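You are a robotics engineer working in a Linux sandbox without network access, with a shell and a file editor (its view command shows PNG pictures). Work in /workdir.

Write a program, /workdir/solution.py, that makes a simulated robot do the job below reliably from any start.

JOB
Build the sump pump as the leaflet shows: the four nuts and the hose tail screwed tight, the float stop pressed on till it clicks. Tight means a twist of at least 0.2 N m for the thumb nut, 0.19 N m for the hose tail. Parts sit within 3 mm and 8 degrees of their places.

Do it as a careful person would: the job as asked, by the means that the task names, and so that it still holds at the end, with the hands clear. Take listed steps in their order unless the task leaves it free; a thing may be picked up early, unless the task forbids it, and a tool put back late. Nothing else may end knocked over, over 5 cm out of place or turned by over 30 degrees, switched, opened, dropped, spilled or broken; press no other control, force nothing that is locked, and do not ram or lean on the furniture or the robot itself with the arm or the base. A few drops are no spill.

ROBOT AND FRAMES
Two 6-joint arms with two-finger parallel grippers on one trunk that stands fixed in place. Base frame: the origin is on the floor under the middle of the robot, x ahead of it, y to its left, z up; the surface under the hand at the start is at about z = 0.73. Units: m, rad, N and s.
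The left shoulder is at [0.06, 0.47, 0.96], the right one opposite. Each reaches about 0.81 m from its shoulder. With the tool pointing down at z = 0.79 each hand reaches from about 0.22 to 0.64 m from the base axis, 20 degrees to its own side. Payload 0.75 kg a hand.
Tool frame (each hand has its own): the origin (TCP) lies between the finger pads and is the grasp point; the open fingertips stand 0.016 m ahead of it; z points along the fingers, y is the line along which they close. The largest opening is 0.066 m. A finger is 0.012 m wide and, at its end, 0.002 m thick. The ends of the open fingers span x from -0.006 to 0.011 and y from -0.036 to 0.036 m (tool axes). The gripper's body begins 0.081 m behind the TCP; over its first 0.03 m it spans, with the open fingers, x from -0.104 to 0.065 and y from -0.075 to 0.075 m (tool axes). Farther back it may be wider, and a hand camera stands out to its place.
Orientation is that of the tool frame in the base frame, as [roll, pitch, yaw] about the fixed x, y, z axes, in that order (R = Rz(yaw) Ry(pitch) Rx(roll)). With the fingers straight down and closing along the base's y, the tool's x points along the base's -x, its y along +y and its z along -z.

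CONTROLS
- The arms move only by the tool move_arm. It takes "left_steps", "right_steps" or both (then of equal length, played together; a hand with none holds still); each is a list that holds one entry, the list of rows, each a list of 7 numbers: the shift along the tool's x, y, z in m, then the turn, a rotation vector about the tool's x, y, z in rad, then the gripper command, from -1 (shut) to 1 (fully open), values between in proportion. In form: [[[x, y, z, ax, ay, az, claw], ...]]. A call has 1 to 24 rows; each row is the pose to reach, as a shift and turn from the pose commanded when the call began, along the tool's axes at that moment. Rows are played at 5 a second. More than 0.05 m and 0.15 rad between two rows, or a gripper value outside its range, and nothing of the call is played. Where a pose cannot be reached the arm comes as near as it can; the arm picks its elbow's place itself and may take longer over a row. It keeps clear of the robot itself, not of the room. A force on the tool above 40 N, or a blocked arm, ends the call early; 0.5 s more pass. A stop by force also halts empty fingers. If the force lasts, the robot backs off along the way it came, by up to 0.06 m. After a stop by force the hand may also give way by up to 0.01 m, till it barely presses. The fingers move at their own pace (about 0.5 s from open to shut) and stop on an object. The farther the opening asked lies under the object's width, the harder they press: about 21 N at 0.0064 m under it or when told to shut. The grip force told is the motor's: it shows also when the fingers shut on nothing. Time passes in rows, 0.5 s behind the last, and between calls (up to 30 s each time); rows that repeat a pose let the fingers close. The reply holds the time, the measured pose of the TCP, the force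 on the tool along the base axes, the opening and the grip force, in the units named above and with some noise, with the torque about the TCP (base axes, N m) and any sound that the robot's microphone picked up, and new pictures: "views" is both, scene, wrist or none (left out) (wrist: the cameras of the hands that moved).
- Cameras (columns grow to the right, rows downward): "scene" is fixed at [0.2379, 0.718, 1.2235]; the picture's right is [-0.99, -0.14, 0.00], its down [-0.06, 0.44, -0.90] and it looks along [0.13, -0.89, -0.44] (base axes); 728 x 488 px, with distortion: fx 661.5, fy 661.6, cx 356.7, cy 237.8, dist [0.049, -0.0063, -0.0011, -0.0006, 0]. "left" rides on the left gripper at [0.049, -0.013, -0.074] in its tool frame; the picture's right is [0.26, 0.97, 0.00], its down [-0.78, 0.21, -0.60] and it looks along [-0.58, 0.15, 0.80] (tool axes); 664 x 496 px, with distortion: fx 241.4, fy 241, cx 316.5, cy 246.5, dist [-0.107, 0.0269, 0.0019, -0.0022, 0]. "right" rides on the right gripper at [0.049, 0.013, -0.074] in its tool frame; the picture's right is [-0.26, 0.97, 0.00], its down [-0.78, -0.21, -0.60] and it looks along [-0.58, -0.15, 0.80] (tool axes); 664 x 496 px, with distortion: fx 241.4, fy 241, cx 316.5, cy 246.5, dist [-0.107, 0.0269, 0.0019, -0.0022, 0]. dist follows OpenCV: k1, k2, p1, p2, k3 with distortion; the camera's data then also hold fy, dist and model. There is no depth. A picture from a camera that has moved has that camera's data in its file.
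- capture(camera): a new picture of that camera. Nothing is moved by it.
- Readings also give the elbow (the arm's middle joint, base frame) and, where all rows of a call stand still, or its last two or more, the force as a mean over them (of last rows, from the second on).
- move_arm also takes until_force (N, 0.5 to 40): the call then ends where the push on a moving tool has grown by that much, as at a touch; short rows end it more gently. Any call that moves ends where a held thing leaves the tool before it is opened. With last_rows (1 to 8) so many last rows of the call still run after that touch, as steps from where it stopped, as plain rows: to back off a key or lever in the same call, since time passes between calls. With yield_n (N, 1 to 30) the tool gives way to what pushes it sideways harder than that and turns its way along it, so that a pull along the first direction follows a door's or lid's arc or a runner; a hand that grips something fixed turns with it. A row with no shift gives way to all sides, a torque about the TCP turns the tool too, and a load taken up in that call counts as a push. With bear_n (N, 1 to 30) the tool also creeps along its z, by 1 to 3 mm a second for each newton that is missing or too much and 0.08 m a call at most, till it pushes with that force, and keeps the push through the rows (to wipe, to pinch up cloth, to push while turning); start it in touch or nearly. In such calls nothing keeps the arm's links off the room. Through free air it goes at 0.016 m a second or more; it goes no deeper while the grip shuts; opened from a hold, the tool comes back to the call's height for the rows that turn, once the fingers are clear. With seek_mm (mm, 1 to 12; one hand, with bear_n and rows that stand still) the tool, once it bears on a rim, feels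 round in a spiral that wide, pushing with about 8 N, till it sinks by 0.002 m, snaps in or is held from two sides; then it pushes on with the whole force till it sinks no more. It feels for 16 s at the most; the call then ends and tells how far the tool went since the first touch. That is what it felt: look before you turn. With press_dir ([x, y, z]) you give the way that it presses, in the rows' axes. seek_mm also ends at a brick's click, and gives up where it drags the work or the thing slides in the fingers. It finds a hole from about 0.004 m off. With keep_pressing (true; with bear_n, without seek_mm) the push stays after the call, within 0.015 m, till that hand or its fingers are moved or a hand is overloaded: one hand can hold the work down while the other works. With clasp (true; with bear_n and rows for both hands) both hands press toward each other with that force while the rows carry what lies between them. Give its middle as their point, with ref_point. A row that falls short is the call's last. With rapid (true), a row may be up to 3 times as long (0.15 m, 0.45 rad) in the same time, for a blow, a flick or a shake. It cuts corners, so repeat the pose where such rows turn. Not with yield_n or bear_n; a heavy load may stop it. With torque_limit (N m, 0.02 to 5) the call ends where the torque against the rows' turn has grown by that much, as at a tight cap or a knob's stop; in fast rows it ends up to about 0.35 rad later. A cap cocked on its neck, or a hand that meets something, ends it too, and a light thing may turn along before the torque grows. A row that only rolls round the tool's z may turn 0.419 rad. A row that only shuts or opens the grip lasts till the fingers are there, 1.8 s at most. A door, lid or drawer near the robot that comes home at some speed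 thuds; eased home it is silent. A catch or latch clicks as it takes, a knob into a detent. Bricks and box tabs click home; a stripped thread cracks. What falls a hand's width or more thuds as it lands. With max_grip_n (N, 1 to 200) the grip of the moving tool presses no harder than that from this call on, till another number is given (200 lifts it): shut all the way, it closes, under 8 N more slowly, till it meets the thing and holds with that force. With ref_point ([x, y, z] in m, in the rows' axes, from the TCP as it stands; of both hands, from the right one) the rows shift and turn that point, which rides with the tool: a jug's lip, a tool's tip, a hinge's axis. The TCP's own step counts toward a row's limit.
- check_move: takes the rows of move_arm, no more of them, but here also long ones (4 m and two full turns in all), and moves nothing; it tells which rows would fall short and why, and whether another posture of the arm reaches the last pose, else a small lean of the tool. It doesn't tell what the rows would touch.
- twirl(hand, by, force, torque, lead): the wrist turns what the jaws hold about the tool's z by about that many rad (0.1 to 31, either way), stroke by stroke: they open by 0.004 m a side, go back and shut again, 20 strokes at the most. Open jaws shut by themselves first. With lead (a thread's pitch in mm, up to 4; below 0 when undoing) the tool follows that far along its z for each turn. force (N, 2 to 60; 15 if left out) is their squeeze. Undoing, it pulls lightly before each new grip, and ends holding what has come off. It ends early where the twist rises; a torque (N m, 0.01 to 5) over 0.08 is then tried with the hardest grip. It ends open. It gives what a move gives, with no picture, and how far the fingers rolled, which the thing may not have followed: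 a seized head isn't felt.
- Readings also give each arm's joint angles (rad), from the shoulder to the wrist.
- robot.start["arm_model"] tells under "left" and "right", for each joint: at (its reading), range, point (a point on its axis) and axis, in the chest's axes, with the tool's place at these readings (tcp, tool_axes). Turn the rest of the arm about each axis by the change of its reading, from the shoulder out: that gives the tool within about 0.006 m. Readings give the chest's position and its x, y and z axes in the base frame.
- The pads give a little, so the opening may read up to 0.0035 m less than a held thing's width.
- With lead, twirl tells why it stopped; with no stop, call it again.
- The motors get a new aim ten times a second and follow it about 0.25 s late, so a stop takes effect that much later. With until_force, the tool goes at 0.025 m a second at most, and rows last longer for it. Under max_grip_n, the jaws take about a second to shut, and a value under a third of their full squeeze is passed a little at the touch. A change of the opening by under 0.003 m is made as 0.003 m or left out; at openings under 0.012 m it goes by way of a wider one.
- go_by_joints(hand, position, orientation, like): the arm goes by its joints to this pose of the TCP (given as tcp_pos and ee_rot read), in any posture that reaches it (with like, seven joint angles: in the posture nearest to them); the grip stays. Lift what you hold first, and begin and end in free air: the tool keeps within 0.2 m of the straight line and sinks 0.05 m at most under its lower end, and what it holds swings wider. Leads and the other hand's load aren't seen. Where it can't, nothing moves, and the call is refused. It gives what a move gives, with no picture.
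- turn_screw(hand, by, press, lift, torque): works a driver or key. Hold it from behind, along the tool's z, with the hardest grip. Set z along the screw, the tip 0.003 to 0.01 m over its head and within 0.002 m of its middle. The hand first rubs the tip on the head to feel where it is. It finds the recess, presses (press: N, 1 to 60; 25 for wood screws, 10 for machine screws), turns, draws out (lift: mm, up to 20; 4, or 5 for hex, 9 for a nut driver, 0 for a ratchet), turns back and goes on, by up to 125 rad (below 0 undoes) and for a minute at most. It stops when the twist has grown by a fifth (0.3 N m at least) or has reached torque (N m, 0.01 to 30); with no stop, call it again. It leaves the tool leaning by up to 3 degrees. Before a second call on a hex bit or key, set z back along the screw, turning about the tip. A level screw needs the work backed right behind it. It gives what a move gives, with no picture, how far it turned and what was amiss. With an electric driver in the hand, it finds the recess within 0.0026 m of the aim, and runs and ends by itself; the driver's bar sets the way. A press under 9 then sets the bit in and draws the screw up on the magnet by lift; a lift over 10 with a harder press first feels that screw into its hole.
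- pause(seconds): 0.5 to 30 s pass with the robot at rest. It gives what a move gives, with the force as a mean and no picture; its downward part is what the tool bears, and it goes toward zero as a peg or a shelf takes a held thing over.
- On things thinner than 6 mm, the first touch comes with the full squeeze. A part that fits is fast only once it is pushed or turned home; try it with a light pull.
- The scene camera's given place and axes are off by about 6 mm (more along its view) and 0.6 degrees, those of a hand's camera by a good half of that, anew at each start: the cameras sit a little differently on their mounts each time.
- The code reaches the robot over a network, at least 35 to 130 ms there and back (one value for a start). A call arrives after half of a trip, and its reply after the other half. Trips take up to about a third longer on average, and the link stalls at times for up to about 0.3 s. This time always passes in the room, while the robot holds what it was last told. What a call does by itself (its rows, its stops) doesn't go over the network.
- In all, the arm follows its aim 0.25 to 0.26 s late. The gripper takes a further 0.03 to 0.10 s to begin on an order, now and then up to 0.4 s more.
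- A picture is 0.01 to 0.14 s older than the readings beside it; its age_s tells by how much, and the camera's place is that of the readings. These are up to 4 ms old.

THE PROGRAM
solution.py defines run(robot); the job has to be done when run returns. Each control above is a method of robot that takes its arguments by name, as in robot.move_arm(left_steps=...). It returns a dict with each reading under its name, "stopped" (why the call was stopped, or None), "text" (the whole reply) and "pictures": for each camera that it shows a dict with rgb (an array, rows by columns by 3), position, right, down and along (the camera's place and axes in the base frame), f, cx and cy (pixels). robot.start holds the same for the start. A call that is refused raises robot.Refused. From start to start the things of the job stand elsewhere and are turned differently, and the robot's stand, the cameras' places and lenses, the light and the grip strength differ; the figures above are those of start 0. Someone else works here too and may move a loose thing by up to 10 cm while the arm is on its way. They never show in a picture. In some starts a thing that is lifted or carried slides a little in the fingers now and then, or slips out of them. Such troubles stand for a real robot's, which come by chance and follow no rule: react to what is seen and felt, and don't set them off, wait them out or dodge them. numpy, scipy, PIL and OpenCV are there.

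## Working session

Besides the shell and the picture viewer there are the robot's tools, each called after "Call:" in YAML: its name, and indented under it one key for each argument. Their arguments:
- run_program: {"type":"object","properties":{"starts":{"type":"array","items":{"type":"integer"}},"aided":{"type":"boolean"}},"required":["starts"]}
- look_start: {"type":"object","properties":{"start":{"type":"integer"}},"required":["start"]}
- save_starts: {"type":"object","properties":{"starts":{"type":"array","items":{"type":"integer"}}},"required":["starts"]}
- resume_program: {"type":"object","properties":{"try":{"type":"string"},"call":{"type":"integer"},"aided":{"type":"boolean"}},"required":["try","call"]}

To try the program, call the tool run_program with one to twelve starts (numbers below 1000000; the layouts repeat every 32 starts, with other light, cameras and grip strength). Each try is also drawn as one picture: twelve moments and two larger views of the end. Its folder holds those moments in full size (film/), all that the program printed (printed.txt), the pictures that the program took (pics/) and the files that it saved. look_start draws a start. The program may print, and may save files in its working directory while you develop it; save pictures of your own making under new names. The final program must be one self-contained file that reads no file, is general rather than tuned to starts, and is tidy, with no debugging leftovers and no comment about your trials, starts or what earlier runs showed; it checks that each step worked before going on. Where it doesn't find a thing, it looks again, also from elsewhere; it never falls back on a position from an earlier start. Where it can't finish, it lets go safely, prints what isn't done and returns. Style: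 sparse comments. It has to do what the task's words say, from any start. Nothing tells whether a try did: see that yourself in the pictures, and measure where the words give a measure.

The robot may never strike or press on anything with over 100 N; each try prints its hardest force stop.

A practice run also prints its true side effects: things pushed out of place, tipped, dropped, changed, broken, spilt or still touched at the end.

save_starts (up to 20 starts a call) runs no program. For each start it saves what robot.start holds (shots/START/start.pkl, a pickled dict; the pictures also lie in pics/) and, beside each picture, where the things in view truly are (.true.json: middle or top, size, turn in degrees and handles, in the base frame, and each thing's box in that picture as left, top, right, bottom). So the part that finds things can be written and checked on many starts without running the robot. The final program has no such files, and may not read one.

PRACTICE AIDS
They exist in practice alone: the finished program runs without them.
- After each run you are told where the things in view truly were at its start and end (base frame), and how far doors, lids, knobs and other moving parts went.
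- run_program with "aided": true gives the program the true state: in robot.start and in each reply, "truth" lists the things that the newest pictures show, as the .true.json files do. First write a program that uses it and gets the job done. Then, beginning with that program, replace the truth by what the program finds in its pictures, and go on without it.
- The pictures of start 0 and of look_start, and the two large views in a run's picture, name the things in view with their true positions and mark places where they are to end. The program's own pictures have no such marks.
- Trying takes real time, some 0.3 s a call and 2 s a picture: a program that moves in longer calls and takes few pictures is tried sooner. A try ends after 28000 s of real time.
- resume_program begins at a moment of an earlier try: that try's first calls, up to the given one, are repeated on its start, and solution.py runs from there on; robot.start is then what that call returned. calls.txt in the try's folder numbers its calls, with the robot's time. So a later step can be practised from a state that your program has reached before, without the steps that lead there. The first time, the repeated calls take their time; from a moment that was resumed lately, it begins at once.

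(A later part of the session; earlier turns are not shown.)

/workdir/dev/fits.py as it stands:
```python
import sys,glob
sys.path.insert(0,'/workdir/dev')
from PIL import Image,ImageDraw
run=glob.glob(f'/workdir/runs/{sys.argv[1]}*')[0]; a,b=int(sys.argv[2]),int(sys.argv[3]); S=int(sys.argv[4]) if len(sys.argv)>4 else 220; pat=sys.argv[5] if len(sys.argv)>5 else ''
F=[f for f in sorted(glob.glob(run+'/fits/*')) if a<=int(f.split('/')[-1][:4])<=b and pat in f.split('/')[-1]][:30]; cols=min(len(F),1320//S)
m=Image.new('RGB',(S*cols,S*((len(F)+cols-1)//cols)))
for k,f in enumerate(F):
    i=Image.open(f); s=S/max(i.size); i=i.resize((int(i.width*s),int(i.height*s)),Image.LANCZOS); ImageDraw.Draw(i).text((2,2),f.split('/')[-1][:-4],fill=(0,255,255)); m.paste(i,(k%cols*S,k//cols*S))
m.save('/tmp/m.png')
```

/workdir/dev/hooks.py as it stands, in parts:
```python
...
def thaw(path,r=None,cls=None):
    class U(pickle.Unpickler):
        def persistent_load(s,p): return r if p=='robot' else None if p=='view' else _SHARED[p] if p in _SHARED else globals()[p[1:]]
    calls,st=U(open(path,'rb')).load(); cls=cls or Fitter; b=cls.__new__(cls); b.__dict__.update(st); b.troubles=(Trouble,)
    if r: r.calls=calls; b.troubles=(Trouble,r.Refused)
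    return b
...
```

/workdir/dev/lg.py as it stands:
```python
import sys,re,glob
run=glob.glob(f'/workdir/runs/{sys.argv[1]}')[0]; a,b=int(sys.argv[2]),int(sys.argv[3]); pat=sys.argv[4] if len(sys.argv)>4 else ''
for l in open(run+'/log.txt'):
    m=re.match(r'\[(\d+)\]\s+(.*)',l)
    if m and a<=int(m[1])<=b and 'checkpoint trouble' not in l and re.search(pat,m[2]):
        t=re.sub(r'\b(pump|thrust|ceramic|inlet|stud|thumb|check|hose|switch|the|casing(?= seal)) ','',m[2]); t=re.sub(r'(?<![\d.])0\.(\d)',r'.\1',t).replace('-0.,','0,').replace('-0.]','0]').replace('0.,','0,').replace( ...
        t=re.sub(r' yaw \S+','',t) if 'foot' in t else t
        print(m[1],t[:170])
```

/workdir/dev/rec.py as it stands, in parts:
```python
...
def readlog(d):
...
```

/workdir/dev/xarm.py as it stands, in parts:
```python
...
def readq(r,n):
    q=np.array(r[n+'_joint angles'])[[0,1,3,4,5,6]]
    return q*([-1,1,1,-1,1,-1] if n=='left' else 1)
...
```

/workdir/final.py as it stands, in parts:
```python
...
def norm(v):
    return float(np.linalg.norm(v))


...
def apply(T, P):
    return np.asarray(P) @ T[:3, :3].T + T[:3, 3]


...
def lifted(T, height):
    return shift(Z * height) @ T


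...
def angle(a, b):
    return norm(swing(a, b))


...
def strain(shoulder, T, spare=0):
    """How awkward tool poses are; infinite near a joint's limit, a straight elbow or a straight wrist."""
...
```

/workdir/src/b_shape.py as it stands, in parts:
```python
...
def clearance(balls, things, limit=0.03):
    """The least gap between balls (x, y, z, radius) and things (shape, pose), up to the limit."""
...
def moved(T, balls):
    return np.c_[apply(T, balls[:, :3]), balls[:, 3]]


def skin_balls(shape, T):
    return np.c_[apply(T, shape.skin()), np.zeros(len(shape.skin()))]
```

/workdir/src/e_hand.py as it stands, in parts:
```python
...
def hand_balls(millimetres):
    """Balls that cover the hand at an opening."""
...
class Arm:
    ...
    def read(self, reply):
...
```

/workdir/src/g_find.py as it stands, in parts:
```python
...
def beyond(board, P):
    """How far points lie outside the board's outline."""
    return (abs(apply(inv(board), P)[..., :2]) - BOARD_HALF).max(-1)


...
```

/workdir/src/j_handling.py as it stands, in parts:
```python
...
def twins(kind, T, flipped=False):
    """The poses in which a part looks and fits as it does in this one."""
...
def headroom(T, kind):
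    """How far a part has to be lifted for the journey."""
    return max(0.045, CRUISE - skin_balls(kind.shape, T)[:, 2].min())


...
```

```bash
cd /workdir; export OMP_NUM_THREADS=1 OPENBLAS_NUM_THREADS=1; ls runs/043_start82/*.pkl runs/043_start88/*trouble*.pkl runs/043_start94/*trouble*.pkl; cat > /tmp/t1.py <<'E'
exec(open('/workdir/dev/xarm.py').read())
def why(path,kind):
    b=thaw('/workdir/runs/'+path); b.failures=0
    part=[p for p in b.parts if p.kind is kind and p.place is None][0]
    things=b.things(part); print(path,part.middle, 'out',beyond(b.board,part.middle), 'lowest',skin_balls(*part.body)[:,2].min())
    res=[]
    for arm in b.arms:
      for hold,width,cost in kind.grasps:
        for T in twins(kind,part.T,True):
            tool=T@hold
            s=max(strain(arm.shoulder,tool,True),strain(arm.shoulder,lifted(tool,headroom(part.T,kind)),True))
            if s==np.inf or tool[2,2]>-0.1 or abs(tool[2,1])>.3: continue
            opening=width+.008
            balls=moved(tool,hand_balls(int(opening/MM)))
            balls[:, 3] += np.clip(0.08 * (np.linalg.norm(balls[:, :3] - apply(tool, TIP), axis=1) - opening / 2), 0, 0.006)
            rooms=[min(clearance(balls+(0,0,h,0),[t],.01) for h in (0,.01,.025,.05)) for t in things+[(kind.shape,T)]]
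            k=np.argmin(rooms); res.append((round(rooms[k]*1e3,1),arm.name,round(angle(hold[:3,2],-Z)/DEG),round(angle(tool[:3,2],-Z)/DEG),k,len(rooms),round(float(s),1),round(apply(tool,TIP)[2]*1e3,1)))
    for r in sorted(res,reverse=True)[:8]: print(r)
why('043_start82/ck_trouble1018.pkl',VALVE)
why('043_start88/ck_trouble176.pkl',BUSH)
why('043_start94/ck_trouble985.pkl',VALVE)
E
python3 /tmp/t1.py; python3 dev/lg.py 043_start82 1094 1206 'PLAN|found|TROUBLE|inspect|see check|^at|grip'
```

```text
runs/043_start82/ck_00shaft.pkl
runs/043_start82/ck_01screen.pkl
runs/043_start82/ck_02bush.pkl
runs/043_start82/ck_03casing.pkl
runs/043_start82/ck_04impeller.pkl
runs/043_start82/ck_05seal.pkl
runs/043_start82/ck_06motor.pkl
runs/043_start82/ck_07washer.pkl
runs/043_start82/ck_08washer.pkl
runs/043_start82/ck_09washer.pkl
runs/043_start82/ck_10washer.pkl
runs/043_start82/ck_11nut.pkl
runs/043_start82/ck_12nut.pkl
runs/043_start82/ck_13nut.pkl
runs/043_start82/ck_14nut.pkl
runs/043_start82/ck_15valve.pkl
runs/043_start82/ck_16tail.pkl
runs/043_start82/ck_17float.pkl
runs/043_start82/ck_18stop.pkl
runs/043_start82/ck_near.pkl
runs/043_start82/ck_survey.pkl
runs/043_start82/ck_trouble1018.pkl
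runs/043_start82/ck_trouble1022.pkl
runs/043_start82/ck_trouble1026.pkl
runs/043_start82/ck_trouble1030.pkl
runs/043_start82/ck_trouble1034.pkl
runs/043_start82/ck_trouble1083.pkl
runs/043_start82/ck_trouble1231.pkl
runs/043_start82/fits.pkl
runs/043_start82/log.pkl
runs/043_start82/truth.pkl
runs/043_start88/ck_trouble176.pkl
runs/043_start88/ck_trouble273.pkl
runs/043_start88/ck_trouble332.pkl
runs/043_start88/ck_trouble337.pkl
runs/043_start88/ck_trouble341.pkl
runs/043_start88/ck_trouble345.pkl
runs/043_start88/ck_trouble349.pkl
runs/043_start94/ck_trouble95.pkl
runs/043_start94/ck_trouble985.pkl
043_start82/ck_trouble1018.pkl [0.23 0.22 0.74] out 0.039563980905832824 lowest 0.7268631332020078
(np.float64(-1.3), 'left', 110, 5, np.int64(0), 29, 0.2, np.float64(730.3))
(np.float64(-2.0), 'left', 135, 30, np.int64(0), 29, 0.4, np.float64(730.7))
(np.float64(-2.0), 'left', 135, 30, np.int64(0), 29, 0.1, np.float64(730.7))
(np.float64(-4.4), 'left', 135, 33, np.int64(0), 29, 0.2, np.float64(730.8))
(np.float64(-4.4), 'left', 135, 33, np.int64(0), 29, 0.1, np.float64(730.8))
(np.float64(-4.4), 'left', 135, 33, np.int64(0), 29, 0.1, np.float64(730.8))
(np.float64(-8.4), 'left', 110, 15, np.int64(0), 29, 0.1, np.float64(730.4))
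(np.float64(-20.3), 'left', 110, 5, np.int64(0), 29, 0.1, np.float64(730.3))
043_start88/ck_trouble176.pkl [ 0.35 -0.17  0.74] out 0.004567979173070419 lowest 0.7290926047069822
(np.float64(-1.2), 'right', 48, 43, np.int64(1), 29, 0.5, np.float64(737.6))
(np.float64(-2.2), 'right', 135, 48, np.int64(1), 29, 0.3, np.float64(735.5))
(np.float64(-2.2), 'right', 48, 45, np.int64(1), 29, 0.3, np.float64(737.6))
(np.float64(-2.3), 'right', 135, 46, np.int64(1), 29, 0.5, np.float64(735.5))
(np.float64(-2.3), 'right', 110, 26, np.int64(1), 29, 0.2, np.float64(734.8))
(np.float64(-2.4), 'right', 110, 21, np.int64(1), 29, 0.2, np.float64(734.7))
(np.float64(-2.8), 'right', 90, 1, np.int64(1), 29, 0.2, np.float64(734.5))
(np.float64(-2.9), 'right', 75, 14, np.int64(1), 29, 0.3, np.float64(734.6))
043_start94/ck_trouble985.pkl [ 0.54 -0.42  0.75] out -0.04601155209587668 lowest 0.7378305339776676
(np.float64(-2.1), 'right', 90, 9, np.int64(1), 29, 0.1, np.float64(740.9))
(np.float64(-2.1), 'right', 90, 9, np.int64(1), 29, 0.1, np.float64(740.9))
(np.float64(-2.2), 'right', 110, 11, np.int64(1), 29, 0.1, np.float64(740.9))
(np.float64(-2.2), 'right', 110, 11, np.int64(1), 29, 0.1, np.float64(740.9))
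(np.float64(-2.3), 'right', 48, 51, np.int64(1), 29, 0.3, np.float64(743.8))
(np.float64(-2.6), 'right', 60, 39, np.int64(1), 29, 0.2, np.float64(742.8))
(np.float64(-2.6), 'right', 60, 39, np.int64(1), 29, 0.2, np.float64(742.8))
(np.float64(-3.2), 'right', 75, 24, np.int64(1), 29, 0.2, np.float64(741.1))
1094 inspect valve .72
1133 found valve .74 [231.3,219.3,735.] 103.72 True e -1.7,3.3,-2.0 tilt 103.7/99
1133 PLAN valve 10.8 relay take left 2.6 at [247.6,217.7,739.] grasp 110 lean 6 w 10 put left .2 at [397.9,202.1,751.7] grasp 110 lean 20 w 10
1137 see valve .82 42 col .94 [-.8,-2.1,.7] [-.1,-.3,0] e -2.4,5.5,-1.3 tilt 103.4/99
1140 see valve .81 55 col .96 [-.1,.5,.2] [-.1,-2.1,0] e -2.7,5.0,-.7 tilt 101.3/99
1144 at [-.5,-1.,-.8]
1145 grip 8.60 9.60 32.60
1147 see valve .70 46 col .95 [-.6,.2,-1.] [-.5,-.6,0.] e -4.7,4.5,-2.9 tilt 100.9/98
1147 PLAN valve 5.7 relay take - put left .3 at [355.9,207.2,751.7] grasp 110 lean 20 w 9
1149 see valve .75 46 col .92 [.1,.1,-.2] [.1,-.6,0.] e -2.7,.4,-1.4 tilt 89.4/88
1160 see valve .45 41 col .85 [-2.9,3.7,3.4] [2.9,1.,0] e -4.2,.8,5.3 tilt 91.0/99
1164 inspect valve .68
1164 found valve .68 [360.3,188.6,754.7] 89.53 True e -2.7,2.6,5.7 tilt 89.5/99
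1164 PLAN valve 3.3 direct take right .8 at [361.6,205.5,754.6] grasp 48 lean 44 w 10 put right 1.3 at [400,-167.9,791.7] grasp 48 lean 48 w 10
1169 see valve .77 58 col .99 [-5.7,-.9,-.2] [-1.9,-5.7,0] e -.5,2.7,-1.3 tilt 95.6/99
1172 see valve .76 62 col .98 [1.8,-.9,-.2] [-.6,-1.1,0] e -.2,2.7,.3 tilt 96.8/99
1178 at [-2.,-1.2,-.3]
1179 grip 8.60 9.60 32.90
1181 see valve .64 16 col .98 [.4,0,-.1] [0,.7,0.] e -1.2,2.6,-.1 tilt 93.9/96
1181 PLAN valve 1.4 direct take - put right 1.4 at [400,-167.9,791.7] grasp 48 lean 47 w 9
1184 see valve .64 16 col .98 [.7,-.4,.1] [-.6,-1.2,0.] e -2.2,-.6,-.9 tilt 1.6/2
1189 see valve .65 15 col .98 [0,0,.1] [-.1,0,0] e -1.8,-.6,-.9 tilt .7/1
1201 see valve .54 9 col .98 [0,-.2,.1] [-.3,0,0.] e -1.3,-.3,-.2 tilt .1/1
1206 see valve .62 22 col .99 [-.1,.1,.3] [.1,.8,0.] e -2.0,-1.2,-.2 tilt 1.0/0
1206 PLAN tail 2.2 direct take right .7 at [476.4,99.6,743.1] grasp 36 lean 36 w 23 put right .1 at [401.1,-169.2,810.5] grasp 36 lean 36 w 23
```

```bash
cd /workdir; python3 dev/lg.py 043_start69 130 180 'PLAN|found|TROUBLE|inspect|see|^at|grip'; python3 dev/lg.py 043_start69 0 100 'found (thrust|casing s)'; python3 dev/fits.py 043_start69 135 180 330 bush
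```

```text
133 see foot .68 739 col .99 [.1,-.3,-.5] [-.2,0,.1] e -1.4,-.9,-1.0 tilt .4/0
133 see screen .80 180 col .99 [.5,-.5,-.2] [.6,.5,0] e -1.8,-.7,-.7 tilt 1.1/0
133 PLAN bush 1.4 direct take right 1.2 at [599.1,-328.1,741.1] grasp 0 lean 0 w 17 put right .2 at [451.5,-180.8,770.2] grasp 0 lean 0 w 17
135 see bush .66 50 col .98 [.5,-.5,-1.] [0,-.1,0.] e -1.4,.4,-1.4 tilt .1/0
138 see bush .56 73 col .98 [0,0,.2] [.5,.5,0.] e -1.4,.4,-1.2 tilt .6/0
144 TROUBLE something is in way of fingers at bush
144 PLAN bush 1.8 direct take right 1.5 at [599.6,-327.6,740.3] grasp 0 lean 1 w 17 put right .3 at [451.5,-180.8,770.2] grasp 0 lean 0 w 17
147 see bush .71 50 col .98 [2.,-.5,-2.3] [.1,0,0] e -1.9,-1.6,-3.5 tilt .5/0
149 see bush .75 72 col .91 [.1,-.2,.2] [.1,.2,0.] e -2.1,-1.7,-3.3 tilt .3/0
155 TROUBLE something is in way of fingers at bush
155 PLAN bush 1.9 direct take right 1.6 at [598.9,-329.7,738.2] grasp 0 lean 0 w 17 put right .3 at [451.5,-180.8,770.2] grasp 0 lean 0 w 17
157 see bush .72 50 col .98 [.1,-.3,-.9] [.1,.1,0] e -2.4,-1.8,-4.2 tilt .2/0
159 see bush .75 73 col .92 [.2,.3,.9] [.3,.1,0] e -2.2,-2.1,-3.3 tilt .2/0
165 TROUBLE something is in way of fingers at bush
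165 PLAN bush 1.9 direct take right 1.7 at [598.8,-330.1,738.2] grasp 0 lean 0 w 17 put right .2 at [451.5,-180.8,770.2] grasp 0 lean 0 w 17
167 see bush .75 50 col .98 [-.4,1.,-1.] [0,-.1,0.] e -1.2,-1.7,-4.4 tilt .3/0
169 see bush .77 72 col .88 [.4,-.7,.9] [.1,.1,0.] e -1.9,-2.1,-3.5 tilt .4/0
172 at [.6,.4,-1.]
173 grip 15.60 16.80 33.30
175 see bush .69 52 col .89 [-.4,-.3,.5] [-.7,.8,0] e -1.1,-1.9,-4.0 tilt .9/0
175 PLAN bush .9 direct take - put right .9 at [451.5,-180.8,770.2] grasp 1 lean 1 w 16
178 see bush .70 53 col .87 [-.2,-.1,.1] [.5,2.1,0.] e -2.3,.2,-2.7 tilt 2.0/0
178 see foot .70 665 col .99 [-.2,-.6,-.8] [-.5,.1,0] e -1.9,-.6,-.7 tilt .5/0
178 see shaft .58 12 col .99 [0,-.1,0] [.5,.5,0] e -2.3,-.9,-1.3 tilt .6/0
55 found seal .78 [590.8,-329.9,753.9] .06 False e -2.2,.1,-.1 tilt .1/0
55 found bush .61 [599.1,-328.1,745.6] .08 False e -1.9,-.1,-.4 tilt .1/0
```

View /tmp/m.png

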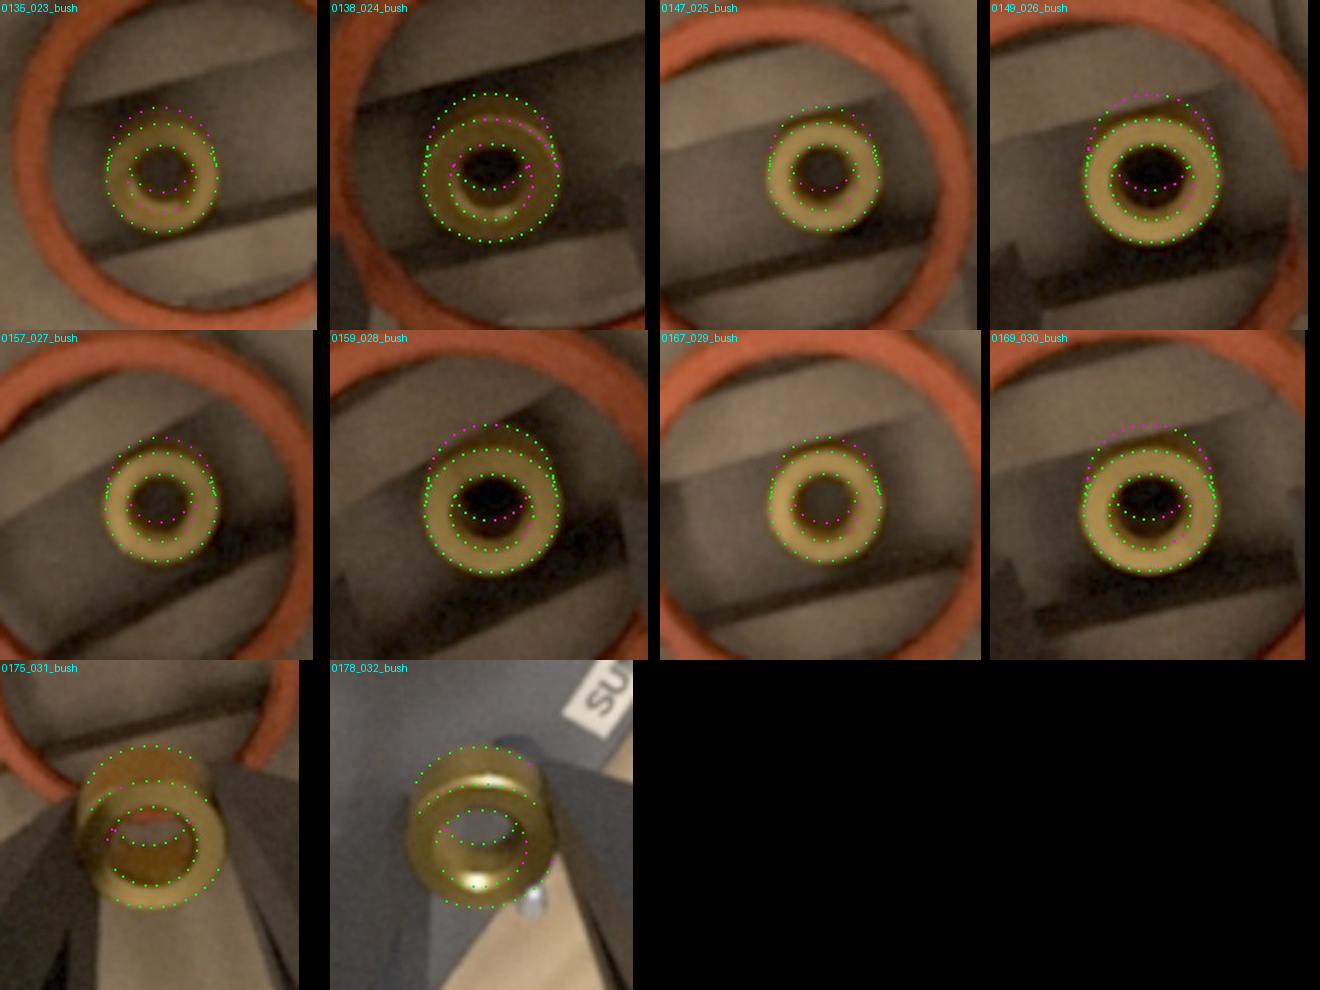

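```bash
cd /workdir; python3 dev/lg.py 043_start65 165 222 'PLAN|TROUBLE|see (thr|cer)|lower|wiggle|left|start|CHECK'; python3 dev/seat.py stop 043; python3 dev/lg.py 043_start91 1470 1540 'push|TROUBLE|lower|left'
```

```text
166 see bush .80 51 col .98 [-.3,.5,1.1] [.2,-.4,0.] e -7.8,3.8,-2.8 tilt .9/1
166 PLAN bush .6 direct take - put left .6 at [391.2,-38.8,771.8] grasp 12 lean 12 w 16
168 see bush .73 51 col .94 [-.3,-.1,.1] [.1,.9,0.] e -8.8,-4.4,-1.3 tilt 1.4/1
168 see shaft .82 23 col .99 [0,0,0] [.4,-.4,0.] e -10.3,-3.6,.2 tilt .7/0
172 see bush .83 51 col .83 [-.1,0,.2] [-.3,-.9,0.] e -10.1,-3.6,-1.6 tilt 1.9/2
172 see shaft .81 30 col .99 [0,0,0] [-.1,-.1,0.] e -11.5,-1.8,-.2 tilt .7/0
175 start [-.4,.3,64.2] [0,.1,.1]
176 lower 61.24 [-.4,-.1,64.3] [2.1,-1.1,-.5]
177 lower 58.24 [1.1,.6,58.5] [1.0,-1.4,4.6]
178 lower 55.24 [2.2,1.1,58.4] [1.8,-2.1,5.2]
179 lower 52.30 [2.,1.,55.] [.8,-.1,8.8]
180 lower 49.96 [1.7,1.1,54.5] [-.1,-1.4,7.0]
181 wiggle 1.50 [-.1,.9,52.4] [2.5,-3.1,.5]
182 lower 52.30 [.6,.3,56.3] [.0,1.7,-1.1]
183 lower 51.31 [.1,-.3,52.4] [3.2,-4.5,-.5]
184 lower 46.31 [1.2,.9,51.8] [-.1,-.4,5.1]
185 wiggle 1.50 [0,1.5,51.8] [2.5,-3.3,1.6]
186 lower 46.80 [1.4,1.2,51.5] [-2.6,4.3,3.0]
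187 wiggle 3.00 [.4,2.7,51.9] [2.9,-4.0,1.0]
188 lower 46.86 [.4,2.8,51.5] [1.4,-.3,6.2]
189 see bush .45 48 col .78 [1.,.2,.6] [.7,-3.2,0] e -10.3,-3.6,-1.8 tilt 4.2/21
189 see bush .69 53 col .79 [1.,-.1,2.4] [.2,-17.2,-.1] e -10.6,-2.5,-.2 tilt 18.2/21
189 left 49.45 [1.4,2.7,53.9] [.6,-17.7,.1]
189 TROUBLE bush does not go in
190 PLAN bush 1.9 direct take - put left 1.9 at [390.3,-39.,771.6] grasp 6 lean 6 w 16
193 see bush .72 55 col .87 [-.1,0,.1] [.2,-1.1,0.] e -9.9,-.4,-1.0 tilt .5/2
193 see shaft .18 12 col .99 [0,0,0.] [1.5,-.9,0] e -46.5,-41.8,36.5 tilt 1.7/90
196 see bush .69 55 col .89 [0,.1,.1] [.4,-.5,0.] e -10.0,-1.2,-.7 tilt .3/1
196 see shaft .21 10 col .95 [0,-.1,0.] [.1,0,0] e -45.9,-42.7,37.0 tilt .6/90
199 start [.6,-.1,63.5] [.1,-.1,.1]
200 lower 60.47 [1.2,.5,56.2] [-.5,-.7,1.2]
201 lower 57.47 [1.8,2.4,51.4] [-3.2,5.3,.0]
202 lower 54.47 [1.5,1.8,51.6] [-.3,1.1,-2.0]
203 lower 52.30 [2.1,1.,47.6] [-2.5,3.7,-.2]
204 lower 42.55 [.9,1.4,37.3] [-1.3,-.4,-.3]
205 lower 37.55 [.1,-.1,37.2] [1.0,-1.5,-1.2]
206 lower 32.55 [-.4,-.3,31.9] [.3,-1.9,.6]
207 lower 27.55 [.3,.5,25.1] [-1.1,.8,.8]
208 lower 22.55 [-.4,.2,21.3] [.8,-.8,.7]
209 lower 17.55 [-.4,-.3,16.3] [.3,-1.1,.2]
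210 lower 12.55 [1.9,2.7,6.7] [-2.3,3.3,1.3]
211 lower 7.55 [-1.4,-1.4,7.3] [-1.1,1.0,.0]
212 lower 2.55 [-.9,-.2,2.1] [.0,-.1,1.9]
213 lower -2.45 [-1.6,-1.3,1.4] [.3,-.9,10.7]
214 lower -5.00 [-1.7,-1.3,1.5] [-1.2,4.0,7.5]
215 see bush .76 40 col .89 [.1,0,0] [-.1,-.8,0.] e -10.7,-.6,-.4 tilt 1.0/2
215 left -3.05 [-1.6,-1.4,1.5] [-.4,-.4,0]
220 see bush .84 31 col .97 [-1.8,-2.9,-1.9] [1.6,-.8,0.] e -10.2,-.5,-1.8 tilt 1.5/0
220 CHECK bush True [-1.8,-2.9,-1.9] [1.6,-.8,0.]
220 PLAN casing .6 direct take left .0 at [499.7,231.9,741.4] grasp 0 lean 0 w 18 put left .2 at [392.4,-38.1,771.6] grasp 0 lean 0 w 18
043_start65 
043_start69 
  1247 r g0 l0 S1.1,.5,12 |-1.0,-.2,8.5 |-.9,-.2,4.1 |-.8,-.1,3.6 |.1,0,1.5 |.2,0,1.5 L.2,0,1.6 C-.3,-.2,.2/-.4,-.8,.0
043_start74 
  1304 r g12 l12 S-.7,.5,11 |-.4,.1,7.1 |.4,.6,5.1 |.2,-.1,2.7 |0,.4,1.7 |-.1,-.4,1.4 L-.1,-.4,1.4 C.1,.1,.3/-.3,-.9,.0
043_start76 
043_start78 
  1376 r g12 l12 S.4,-.2,13 |-.6,-.6,8.3 |-.5,-.6,8.0 |0,-.2,2.5 |.1,-.5,.8 L.1,-.6,.8 C.0,.1,.2/.1,-.5,0
043_start79 
  1283 r g5 l5 S.5,-.9,13 |-1.1,-1.0,10 |-.1,-.4,7.1 |-.3,-.4,3.4 |-.1,-.1,1.9 |-.1,-.1,1.8 L0,-.1,1.8 C.1,-.3,1.1/-.9,-.8,.0
043_start82 
  1374 r g12 l11 S1.4,-.3,13 |-.2,-.4,12 |-.4,-1.1,6.0 |-.4,-.7,1.3 |.4,-.9,.9 L.4,-.9,.9 C0,-.4,-.2/-.2,-.5,0
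043_start84 
  1383 r g24 l25 S-1.1,-.6,12 |-1.1,-.3,8.7 |-.2,.0,7.6 |-1.1,.5,3.0 |-.5,-.5,1.2 |-.1,-.2,1.6 L-.1,-.1,1.5 C.2,-.2,-1.0/-.3,-.6,0
043_start87 
043_start88 
043_start91 
  1476 r g23 l23 S-.5,-.8,13 |-.7,-.5,10 |-.8,-.8,8.9 |1.0,-.2,7.5 |1.0,-.2,4.1 |.8,-.2,3.8 L.7,-.1,3.9 C1.2,.3,.8/.1,-.7,.0 T(oat stop did not click) T(oat stop did not click) T(oat stop did not click)
043_start94 
  1176 r g0 l0 S.2,-.2,14 |.1,-.3,12 |.1,.3,7.1 |.3,.2,4.1 |.1,.2,1.4 |.2,.1,1.3 |.2,.1,1.3 L.3,.1,1.3 C.6,-.3,-.2/-.6,-.7,0
1486 lower 9.67 [-.7,-.5,10.2] [.5,.0,1.8]
1487 lower 6.67 [-.8,-.8,8.9] [-.9,-.9,2.2]
1488 lower 3.67 [1.,-.2,7.5] [1.1,.1,2.7]
1489 lower 1.00 [1.,-.2,4.1] [2.2,2.1,1.7]
1490 lower 1.00 [.8,-.2,3.8] [-2.8,-2.7,.7]
1491 left -6.59 [.7,-.1,3.9] [.3,-.4,-.1]
1492 push 3.00 -3.67 [1.5,.3,4.5] 
1493 push 6.00 -3.52 [-2.5,-3.0,1.6] 
1494 push 9.00 -3.70 [-.3,-.6,6.5] 
1495 push 12.00 -3.78 [-3.1,-2.3,9.2] 
1496 push 15.00 -3.81 [-6.2,-7.3,7.7] 
1497 push 18.00 -3.98 [-4.4,-6.6,12.6] 
1511 push 3.00 -2.21 [.6,-1.0,-.2] 
1512 push 6.00 -8.17 [1.1,-.9,1.5] 
1513 push 9.00 -10.51 [-.9,.2,.1] 
1514 push 12.00 -11.12 [-2.5,3.9,2.6] 
1515 push 15.00 -11.25 [-1.2,1.0,5.6] 
1516 push 18.00 -11.85 [-1.0,.1,8.8] 
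1517 push 21.00 -13.21 [-4.1,3.9,8.0] 
1518 push 24.00 -13.71 [-.7,-.8,9.2] 
1519 push 27.00 -14.08 [.1,.0,13.8] 
1520 push 30.00 -13.98 [-2.9,3.0,12.3] 
1521 TROUBLE float stop did not click
1528 push 3.00 -2.14 [-.7,-.4,1.2] 
1529 push 6.00 -5.05 [.2,.3,.4] 
1530 push 9.00 -7.77 [1.2,-.1,1.6] 
1531 push 12.00 -11.76 [-1.5,1.8,.1] 
1532 push 15.00 -12.67 [-1.5,2.7,.4] 
1533 push 18.00 -13.36 [-2.4,.9,3.9] 
1534 push 21.00 -13.41 [-3.3,3.2,7.3] 
1535 push 24.00 -13.82 [-.4,.3,11.9] 
1536 push 27.00 -13.90 [-.5,.6,13.6] 
1537 push 30.00 -13.92 [-4.3,5.4,11.8] 
1538 TROUBLE float stop did not click
```

```bash
cd /workdir; python3 dev/seat.py seal 043 041; grep -h "see ceramic shaft" runs/04[13]*/log.txt | awk '{print $5,$6}' | sort -n | awk '$1<0.45' | tr '\n' ';'
```

```text
043_start65 
043_start69 
  310 r g0 l1 S1.4,-.1,11 |.2,.2,7.7 |.5,.0,5.5 |.8,.0,4.9 |1.5,-.1,5.0 L1.6,-.1,5.1 C1.5,.2,3.0/-.9,-1.2,0
043_start74 
  318 r g2 l1 S-.2,.2,11 |-.5,-.5,9.0 |.3,-.6,5.2 |.0,-1.5,4.3 |.2,-1.6,2.8 |.4,-1.5,1.7 L.4,-2.1,2.3 C-.2,-1.8,3.8/-2.1,-2.2,0 C-.1,-2.2,3.5/-.8,.1,0
043_start76 
  500 r g23 l23 S.0,-.3,11 |-.7,-.4,7.7 |-.5,-.9,7.2 |1.2,-.9,4.9 |2.6,-.9,4.7 L2.5,-.9,5.0 C4.1,-2.0,4.4/-3.4,-7.0,.0 C5.2,-2.5,2.3/.2,.9,.0 T(eal does not sit right) T(ot seen in the fingers)
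043_start78 
  304 r g6 l6 S.1,-.1,11 |-.3,-1.0,7.4 |.6,0,6.4 |1.8,.4,6.0 |2.0,.3,5.9 L2.1,.3,5.8 C1.7,.8,3.0/1.1,-1.7,.0
043_start79 
  335 r g2 l2 S-.2,-.1,11 |0,-.1,7.7 |-.7,-.1,5.6 |-.7,-.1,5.6 |-.5,-.1,5.7 L-.4,-.2,5.4 C-1.3,-.1,2.8/-1.7,1.1,0
043_start82 
  263 r g2 l2 S-1.1,0,8.9 |.7,-.7,5.0 |1.2,-.9,4.8 |1.7,-.9,4.8 L1.6,-.9,4.8 C1.4,-.5,2.9/.4,-1.6,0
043_start84 T(al is not where it was) 
  336 r g13 l13 S.5,-.2,13 |.1,-.8,9.4 |1.4,-.8,6.6 |3.2,-1.2,6.6 |3.9,-1.0,6.4 W.3,1.0,3.8 |.9,1.0,3.0 |1.0,1.0,2.3 |.3,1.2,2.4 L.1,1.3,4.0 C-.1,1.9,2.7/3.5,.9,0
043_start87 
  356 r g25 l26 S-1.0,-.6,10 |1.1,-.1,8.9 |1.9,.8,6.9 |2.4,.1,4.9 |1.5,-.6,3.3 |1.5,-.6,3.1 L.9,-.6,5.2 C2.1,-2.8,3.8/-5.1,-3.8,.0 C2.8,-3.1,3.5/-.4,-.8,.0 T(eal does not sit right) T(o move the casing seal) T(o move the casing seal) T(o move the casing seal) T(o move the casing seal) T(o move the casing seal)
043_start88 
  309 r g23 l23 S-.1,1.4,9.9 |1.1,-.5,8.1 |1.7,.4,6.7 |3.0,-.7,5.2 |3.3,-.6,4.8 L3.1,-.7,5.0 C3.3,-.8,3.6/-1.9,-5.3,.0 C3.8,-1.2,3.2/-.2,-.7,.0 T(eal does not sit right) T(o move the casing seal) T(o move the casing seal) T(o move the casing seal) T(o move the casing seal) T(o move the casing seal)
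043_start91 
  360 r g6 l6 S.9,-.5,12 |1.2,-.6,12 |-.3,-1.0,5.5 |-.7,-.6,3.7 |-.6,-.7,3.5 |.1,-.9,3.4 |.1,-.8,3.2 L0,-.8,3.2 C-.4,.1,.9/-.7,.4,.0
043_start94 
  305 r g1 l1 S.4,-.9,11 |-.9,-.9,7.0 |.4,-.4,5.0 |1.4,-.4,4.8 |1.4,-.5,4.6 L1.4,-.4,4.6 C1.0,-.8,3.0/.5,-1.6,.0
041_start34 
  302 r g1 l1 S-.6,.7,9.9 |1.6,.8,7.8 |-.1,.5,5.1 |.0,.5,5.1 |.2,.5,5.1 L.2,.3,4.9 C-1.4,.8,3.9/.2,1.2,0 C-1.5,.3,3.2/.2,.5,0
041_start36 
  276 r g12 l12 S-.9,-.5,11 |.6,-.1,7.0 |.9,-1.3,5.2 |.6,-1.2,3.6 |1.1,-1.4,2.8 |.1,-1.1,2.7 L-.3,-1.2,3.6 C.2,-1.4,3.3/-3.2,.0,0
041_start37 
041_start40 
  273 r g2 l2 S-.2,.5,12 |1.0,-.4,9.0 |-.1,-.2,4.8 |.1,0,4.5 |1.8,.6,3.9 |2.0,1.2,3.6 L2.1,.8,3.6 C1.2,-.1,2.5/-.1,-1.5,.0
041_start43 
  431 r g2 l2 S-.3,.4,11 |.2,-.8,9.4 |.1,-1.3,6.0 |.0,-1.3,4.5 |.1,-1.5,3.5 |.2,-1.5,3.4 L.3,-2.0,3.5 C.0,-1.8,3.1/-2.1,-1.1,.0
041_start44 
041_start45 
  325 r g2 l1 S.2,0,11 |.7,-.4,8.5 |0,.6,5.8 |.4,.5,4.7 |.5,.5,4.9 L.4,.5,4.9 C-.5,.2,1.2/1.6,1.1,.0
041_start47 
  302 r g1 l1 S-.3,-.4,11 |.4,.0,7.8 |.4,.2,4.1 |.8,.1,4.0 |.8,.1,4.0 |2.0,.2,4.0 L2.0,.2,4.1 C1.4,.7,2.7/-1.2,-.4,.0 T(mp motor was not found) T(mp motor was not found) T(mp motor was not found) T(mp motor was not found) T(mp motor was not found) T(mp motor was not found) T(mp motor was not found)
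041_start55 
  305 r g24 l24 S-.3,.9,12 |.6,.7,9.7 |.1,.6,7.4 |3.2,1.0,7.5 |4.0,2.0,7.1 W.6,-.2,3.7 |1.6,.1,3.3 |1.8,.1,3.3 |1.8,.1,3.2 L1.4,.1,4.0 C2.8,-1.9,1.9/-3.2,-.3,.0
041_start56 
  284 r g26 l26 S0,-.3,11 |-1.2,1.0,7.3 |.9,-.9,6.2 |.2,-.8,3.6 |.6,-.9,3.3 |.8,-1.1,2.7 L-2.3,.5,10 T(ng seal does not go in) 
  301 r g20 l20 T(s now the measured one) T(ing seal was not found) T(ing seal was not found) T(ing seal was not found) T(ing seal was not found) T(ing seal was not found)
041_start59 
041_start61 
  307 r g1 l1 S-.8,.1,11 |.6,-.9,8.1 |1.3,-.4,5.6 |.8,-.4,4.8 |1.2,-.5,4.8 L1.0,-.5,4.9 C1.4,-.5,3.1/.9,-.6,.0
0.00 0;0.00 0;0.00 0;0.00 0;0.00 0;0.00 0;0.00 0;0.00 0;0.00 0;0.00 0;0.00 0;0.00 0;0.00 0;0.03 0;0.06 1;0.14 3;0.18 12;0.21 10;0.21 16;0.24 8;0.25 18;0.26 5;0.35 7;0.36 4;0.43 39;0.43 6;
```

```bash
cd /workdir; export OMP_NUM_THREADS=1 OPENBLAS_NUM_THREADS=1; cat dev/rec.py; sed -n 388,396p runs/043_start79/calls.txt | cut -c1-400; ls runs/043_start79 | head -50
```

```text
import pickle
class Rec:
    """logs all calls; pictures are referenced by their number per camera"""
    def __init__(s,robot):
        s.robot=robot; s.Refused=robot.Refused; s.start=robot.start; s.n={}; s.f=open('log.pkl','wb'); s.calls=0; s.tag=None; s.truth=None; s.known={}; s.put('start',{},robot.start)
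    def put(s,name,kw,r):
        d={k:v for k,v in r.items() if k!='pictures'}; d['pics']={}
        for c,p in (r.get('pictures') or {}).items():
            d['pics'][c]=s.n.get(c,0); p['number']=s.n.get(c,0); s.truth=r.get('truth'); s.n[c]=s.n.get(c,0)+1
        for t in r.get('truth') or []: s.known[t['name'],tuple(t['centre'])]=t
        pickle.dump((name,kw,d,s.tag),s.f); s.f.flush()
    def __getattr__(s,name):
        def f(**kw):
            r=getattr(s.robot,name)(**kw); s.calls+=1; s.put(name,kw,r); return r
        return f
def readlog(d):
    import glob
    L=[]; f=open(d+'/log.pkl','rb'); files={c:sorted(glob.glob(d+f'/pics/*_{c}.png'),key=lambda a:int(a.split('/')[-1].split('_')[0])) for c in('left','right','scene')}
    while True:
        try: L.append(pickle.load(f))
        except EOFError: break
        L[-1][2]['files']={c:files[c][k] for c,k in L[-1][2]['pics'].items() if k<len(files[c])}
    return L
388 597.5 s move_arm
389 599.2 s move_arm
390 602.0 s move_arm
391 602.1 s capture
392 605.9 s move_arm
393 606.9 s move_arm
394 607.9 s go_by_joints
395 614.2 s move_arm
396 619.7 s move_arm
calls.txt
ck_00shaft.pkl
ck_01screen.pkl
ck_02bush.pkl
ck_03casing.pkl
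ck_04impeller.pkl
ck_05seal.pkl
ck_06motor.pkl
ck_07washer.pkl
ck_08washer.pkl
ck_09washer.pkl
ck_10washer.pkl
ck_11nut.pkl
ck_12nut.pkl
ck_13nut.pkl
ck_14nut.pkl
ck_15valve.pkl
ck_16tail.pkl
ck_17float.pkl
ck_18stop.pkl
ck_near.pkl
ck_survey.pkl
ck_trouble293.pkl
ck_trouble392.pkl
film
film.png
fits
fits.pkl
log.pkl
log.txt
pics
printed.txt
solution.py
truth.pkl
```

```bash
cd /workdir; export OMP_NUM_THREADS=1 OPENBLAS_NUM_THREADS=1; cat > /tmp/t2.py <<'E'
exec(open('/workdir/dev/xarm.py').read())
np.set_printoptions(precision=3,suppress=True,linewidth=200)
L=readlog('/workdir/runs/043_start79')
for k in range(388,396):
    n,kw,r,_=L[k]
    if 'right_tcp_pos' in r: print(k,n,np.array(r['right_tcp_pos']),r['right_wrist_force'],readq(r,'right'))
print(np.array(L[392][1]['right_steps'][0])[:10]); print(L[392][2]['text'][:600])
b=thaw('/workdir/runs/043_start79/ck_trouble392.pkl')
arm=b.arms[0]
for p in b.parts:
    if not p.arm: 
        c=clearance(moved(arm.T,arm.balls()),[p.body],.05)
        if c<.05: print(p.kind.name,c)
print([clearance(moved(arm.T,arm.balls()),[t],.05) for t in b.things()[:3]])
E
python3 /tmp/t2.py
```

```text
388 move_arm [ 0.702 -0.454  0.803] [-1.1, -0.3, 0.1] [ 0.068  1.066  0.705 -0.157  1.089  0.394]
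389 move_arm [ 0.702 -0.455  0.803] [-1.0, -0.5, 2.5] [ 0.066  1.066  0.705 -0.159  1.089  0.394]
390 move_arm [ 0.697 -0.455  0.864] [3.7, -0.1, -6.4] [ 0.068  1.012  0.604 -0.147  1.267  0.374]
392 move_arm [ 0.674 -0.453  0.875] [1.6, 0.4, -4.3] [ 0.072  1.009  0.555 -0.138  1.438  0.349]
393 move_arm [ 0.676 -0.454  0.889] [7.4, 1.1, -5.1] [ 0.072  1.011  0.508 -0.143  1.47   0.349]
394 go_by_joints [ 0.676 -0.454  0.887] [1.6, 1.1, -4.8] [ 0.072  1.011  0.515 -0.143  1.466  0.349]
395 move_arm [ 0.579 -0.265  0.918] [-1.8, -0.9, -5.5] [ 0.367  0.939  0.541  0.03   1.752 -0.906]
[[ 0.003 -0.001 -0.004  0.008  0.016 -0.004 -1.   ]
 [ 0.001 -0.002 -0.015  0.008  0.016 -0.002 -1.   ]
 [-0.002 -0.004 -0.037  0.006  0.018  0.001 -1.   ]
 [-0.005 -0.006 -0.06   0.006  0.018  0.003 -1.   ]
 [-0.007 -0.009 -0.082  0.006  0.018  0.005 -1.   ]
 [-0.001  0.001 -0.095 -0.005  0.032 -0.069 -1.   ]
 [ 0.005  0.01  -0.096 -0.016  0.046 -0.141 -1.   ]
 [ 0.01   0.019 -0.097 -0.026  0.059 -0.212 -1.   ]
 [ 0.02   0.027 -0.094 -0.034  0.086 -0.286 -1.   ]
 [ 0.029  0.035 -0.092 -0.043  0.113 -0.36  -1.   ]]
t: 605.9
left_tcp_pos: [0.3234, 0.4769, 0.9834]
left_ee_rot: [3.095, 0.016, -3.08]
left_wrist_force: [0.4, 0.0, 0.2]
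left_moment: [0.0, -0.02, -0.03]
left_grip_width: 0.0238
left_grip_force: 0.0
left_joint angles: [0.01, -0.288, 0.0, 2.135, -0.051, 1.285, 0.086]
left_elbow: [0.032, 0.4702, 1.2649]
right_tcp_pos: [0.6736, -0.453, 0.8752]
right_ee_rot: [-3.058, 0.176, 2.881]
right_wrist_force: [1.6, 0.4, -4.3]
right_moment: [-0.02, 0.0, 0.0]
right_grip_width: 0.0574
right_grip_force: 32.4
right_joint angles: [0.072, 1.009, 0.0, 0.555, -0.138, 1.438, 0.349]
right_elbow: [0.345, -0.4492, 1.069]
ri
[0.05, 0.05, 0.05]
```

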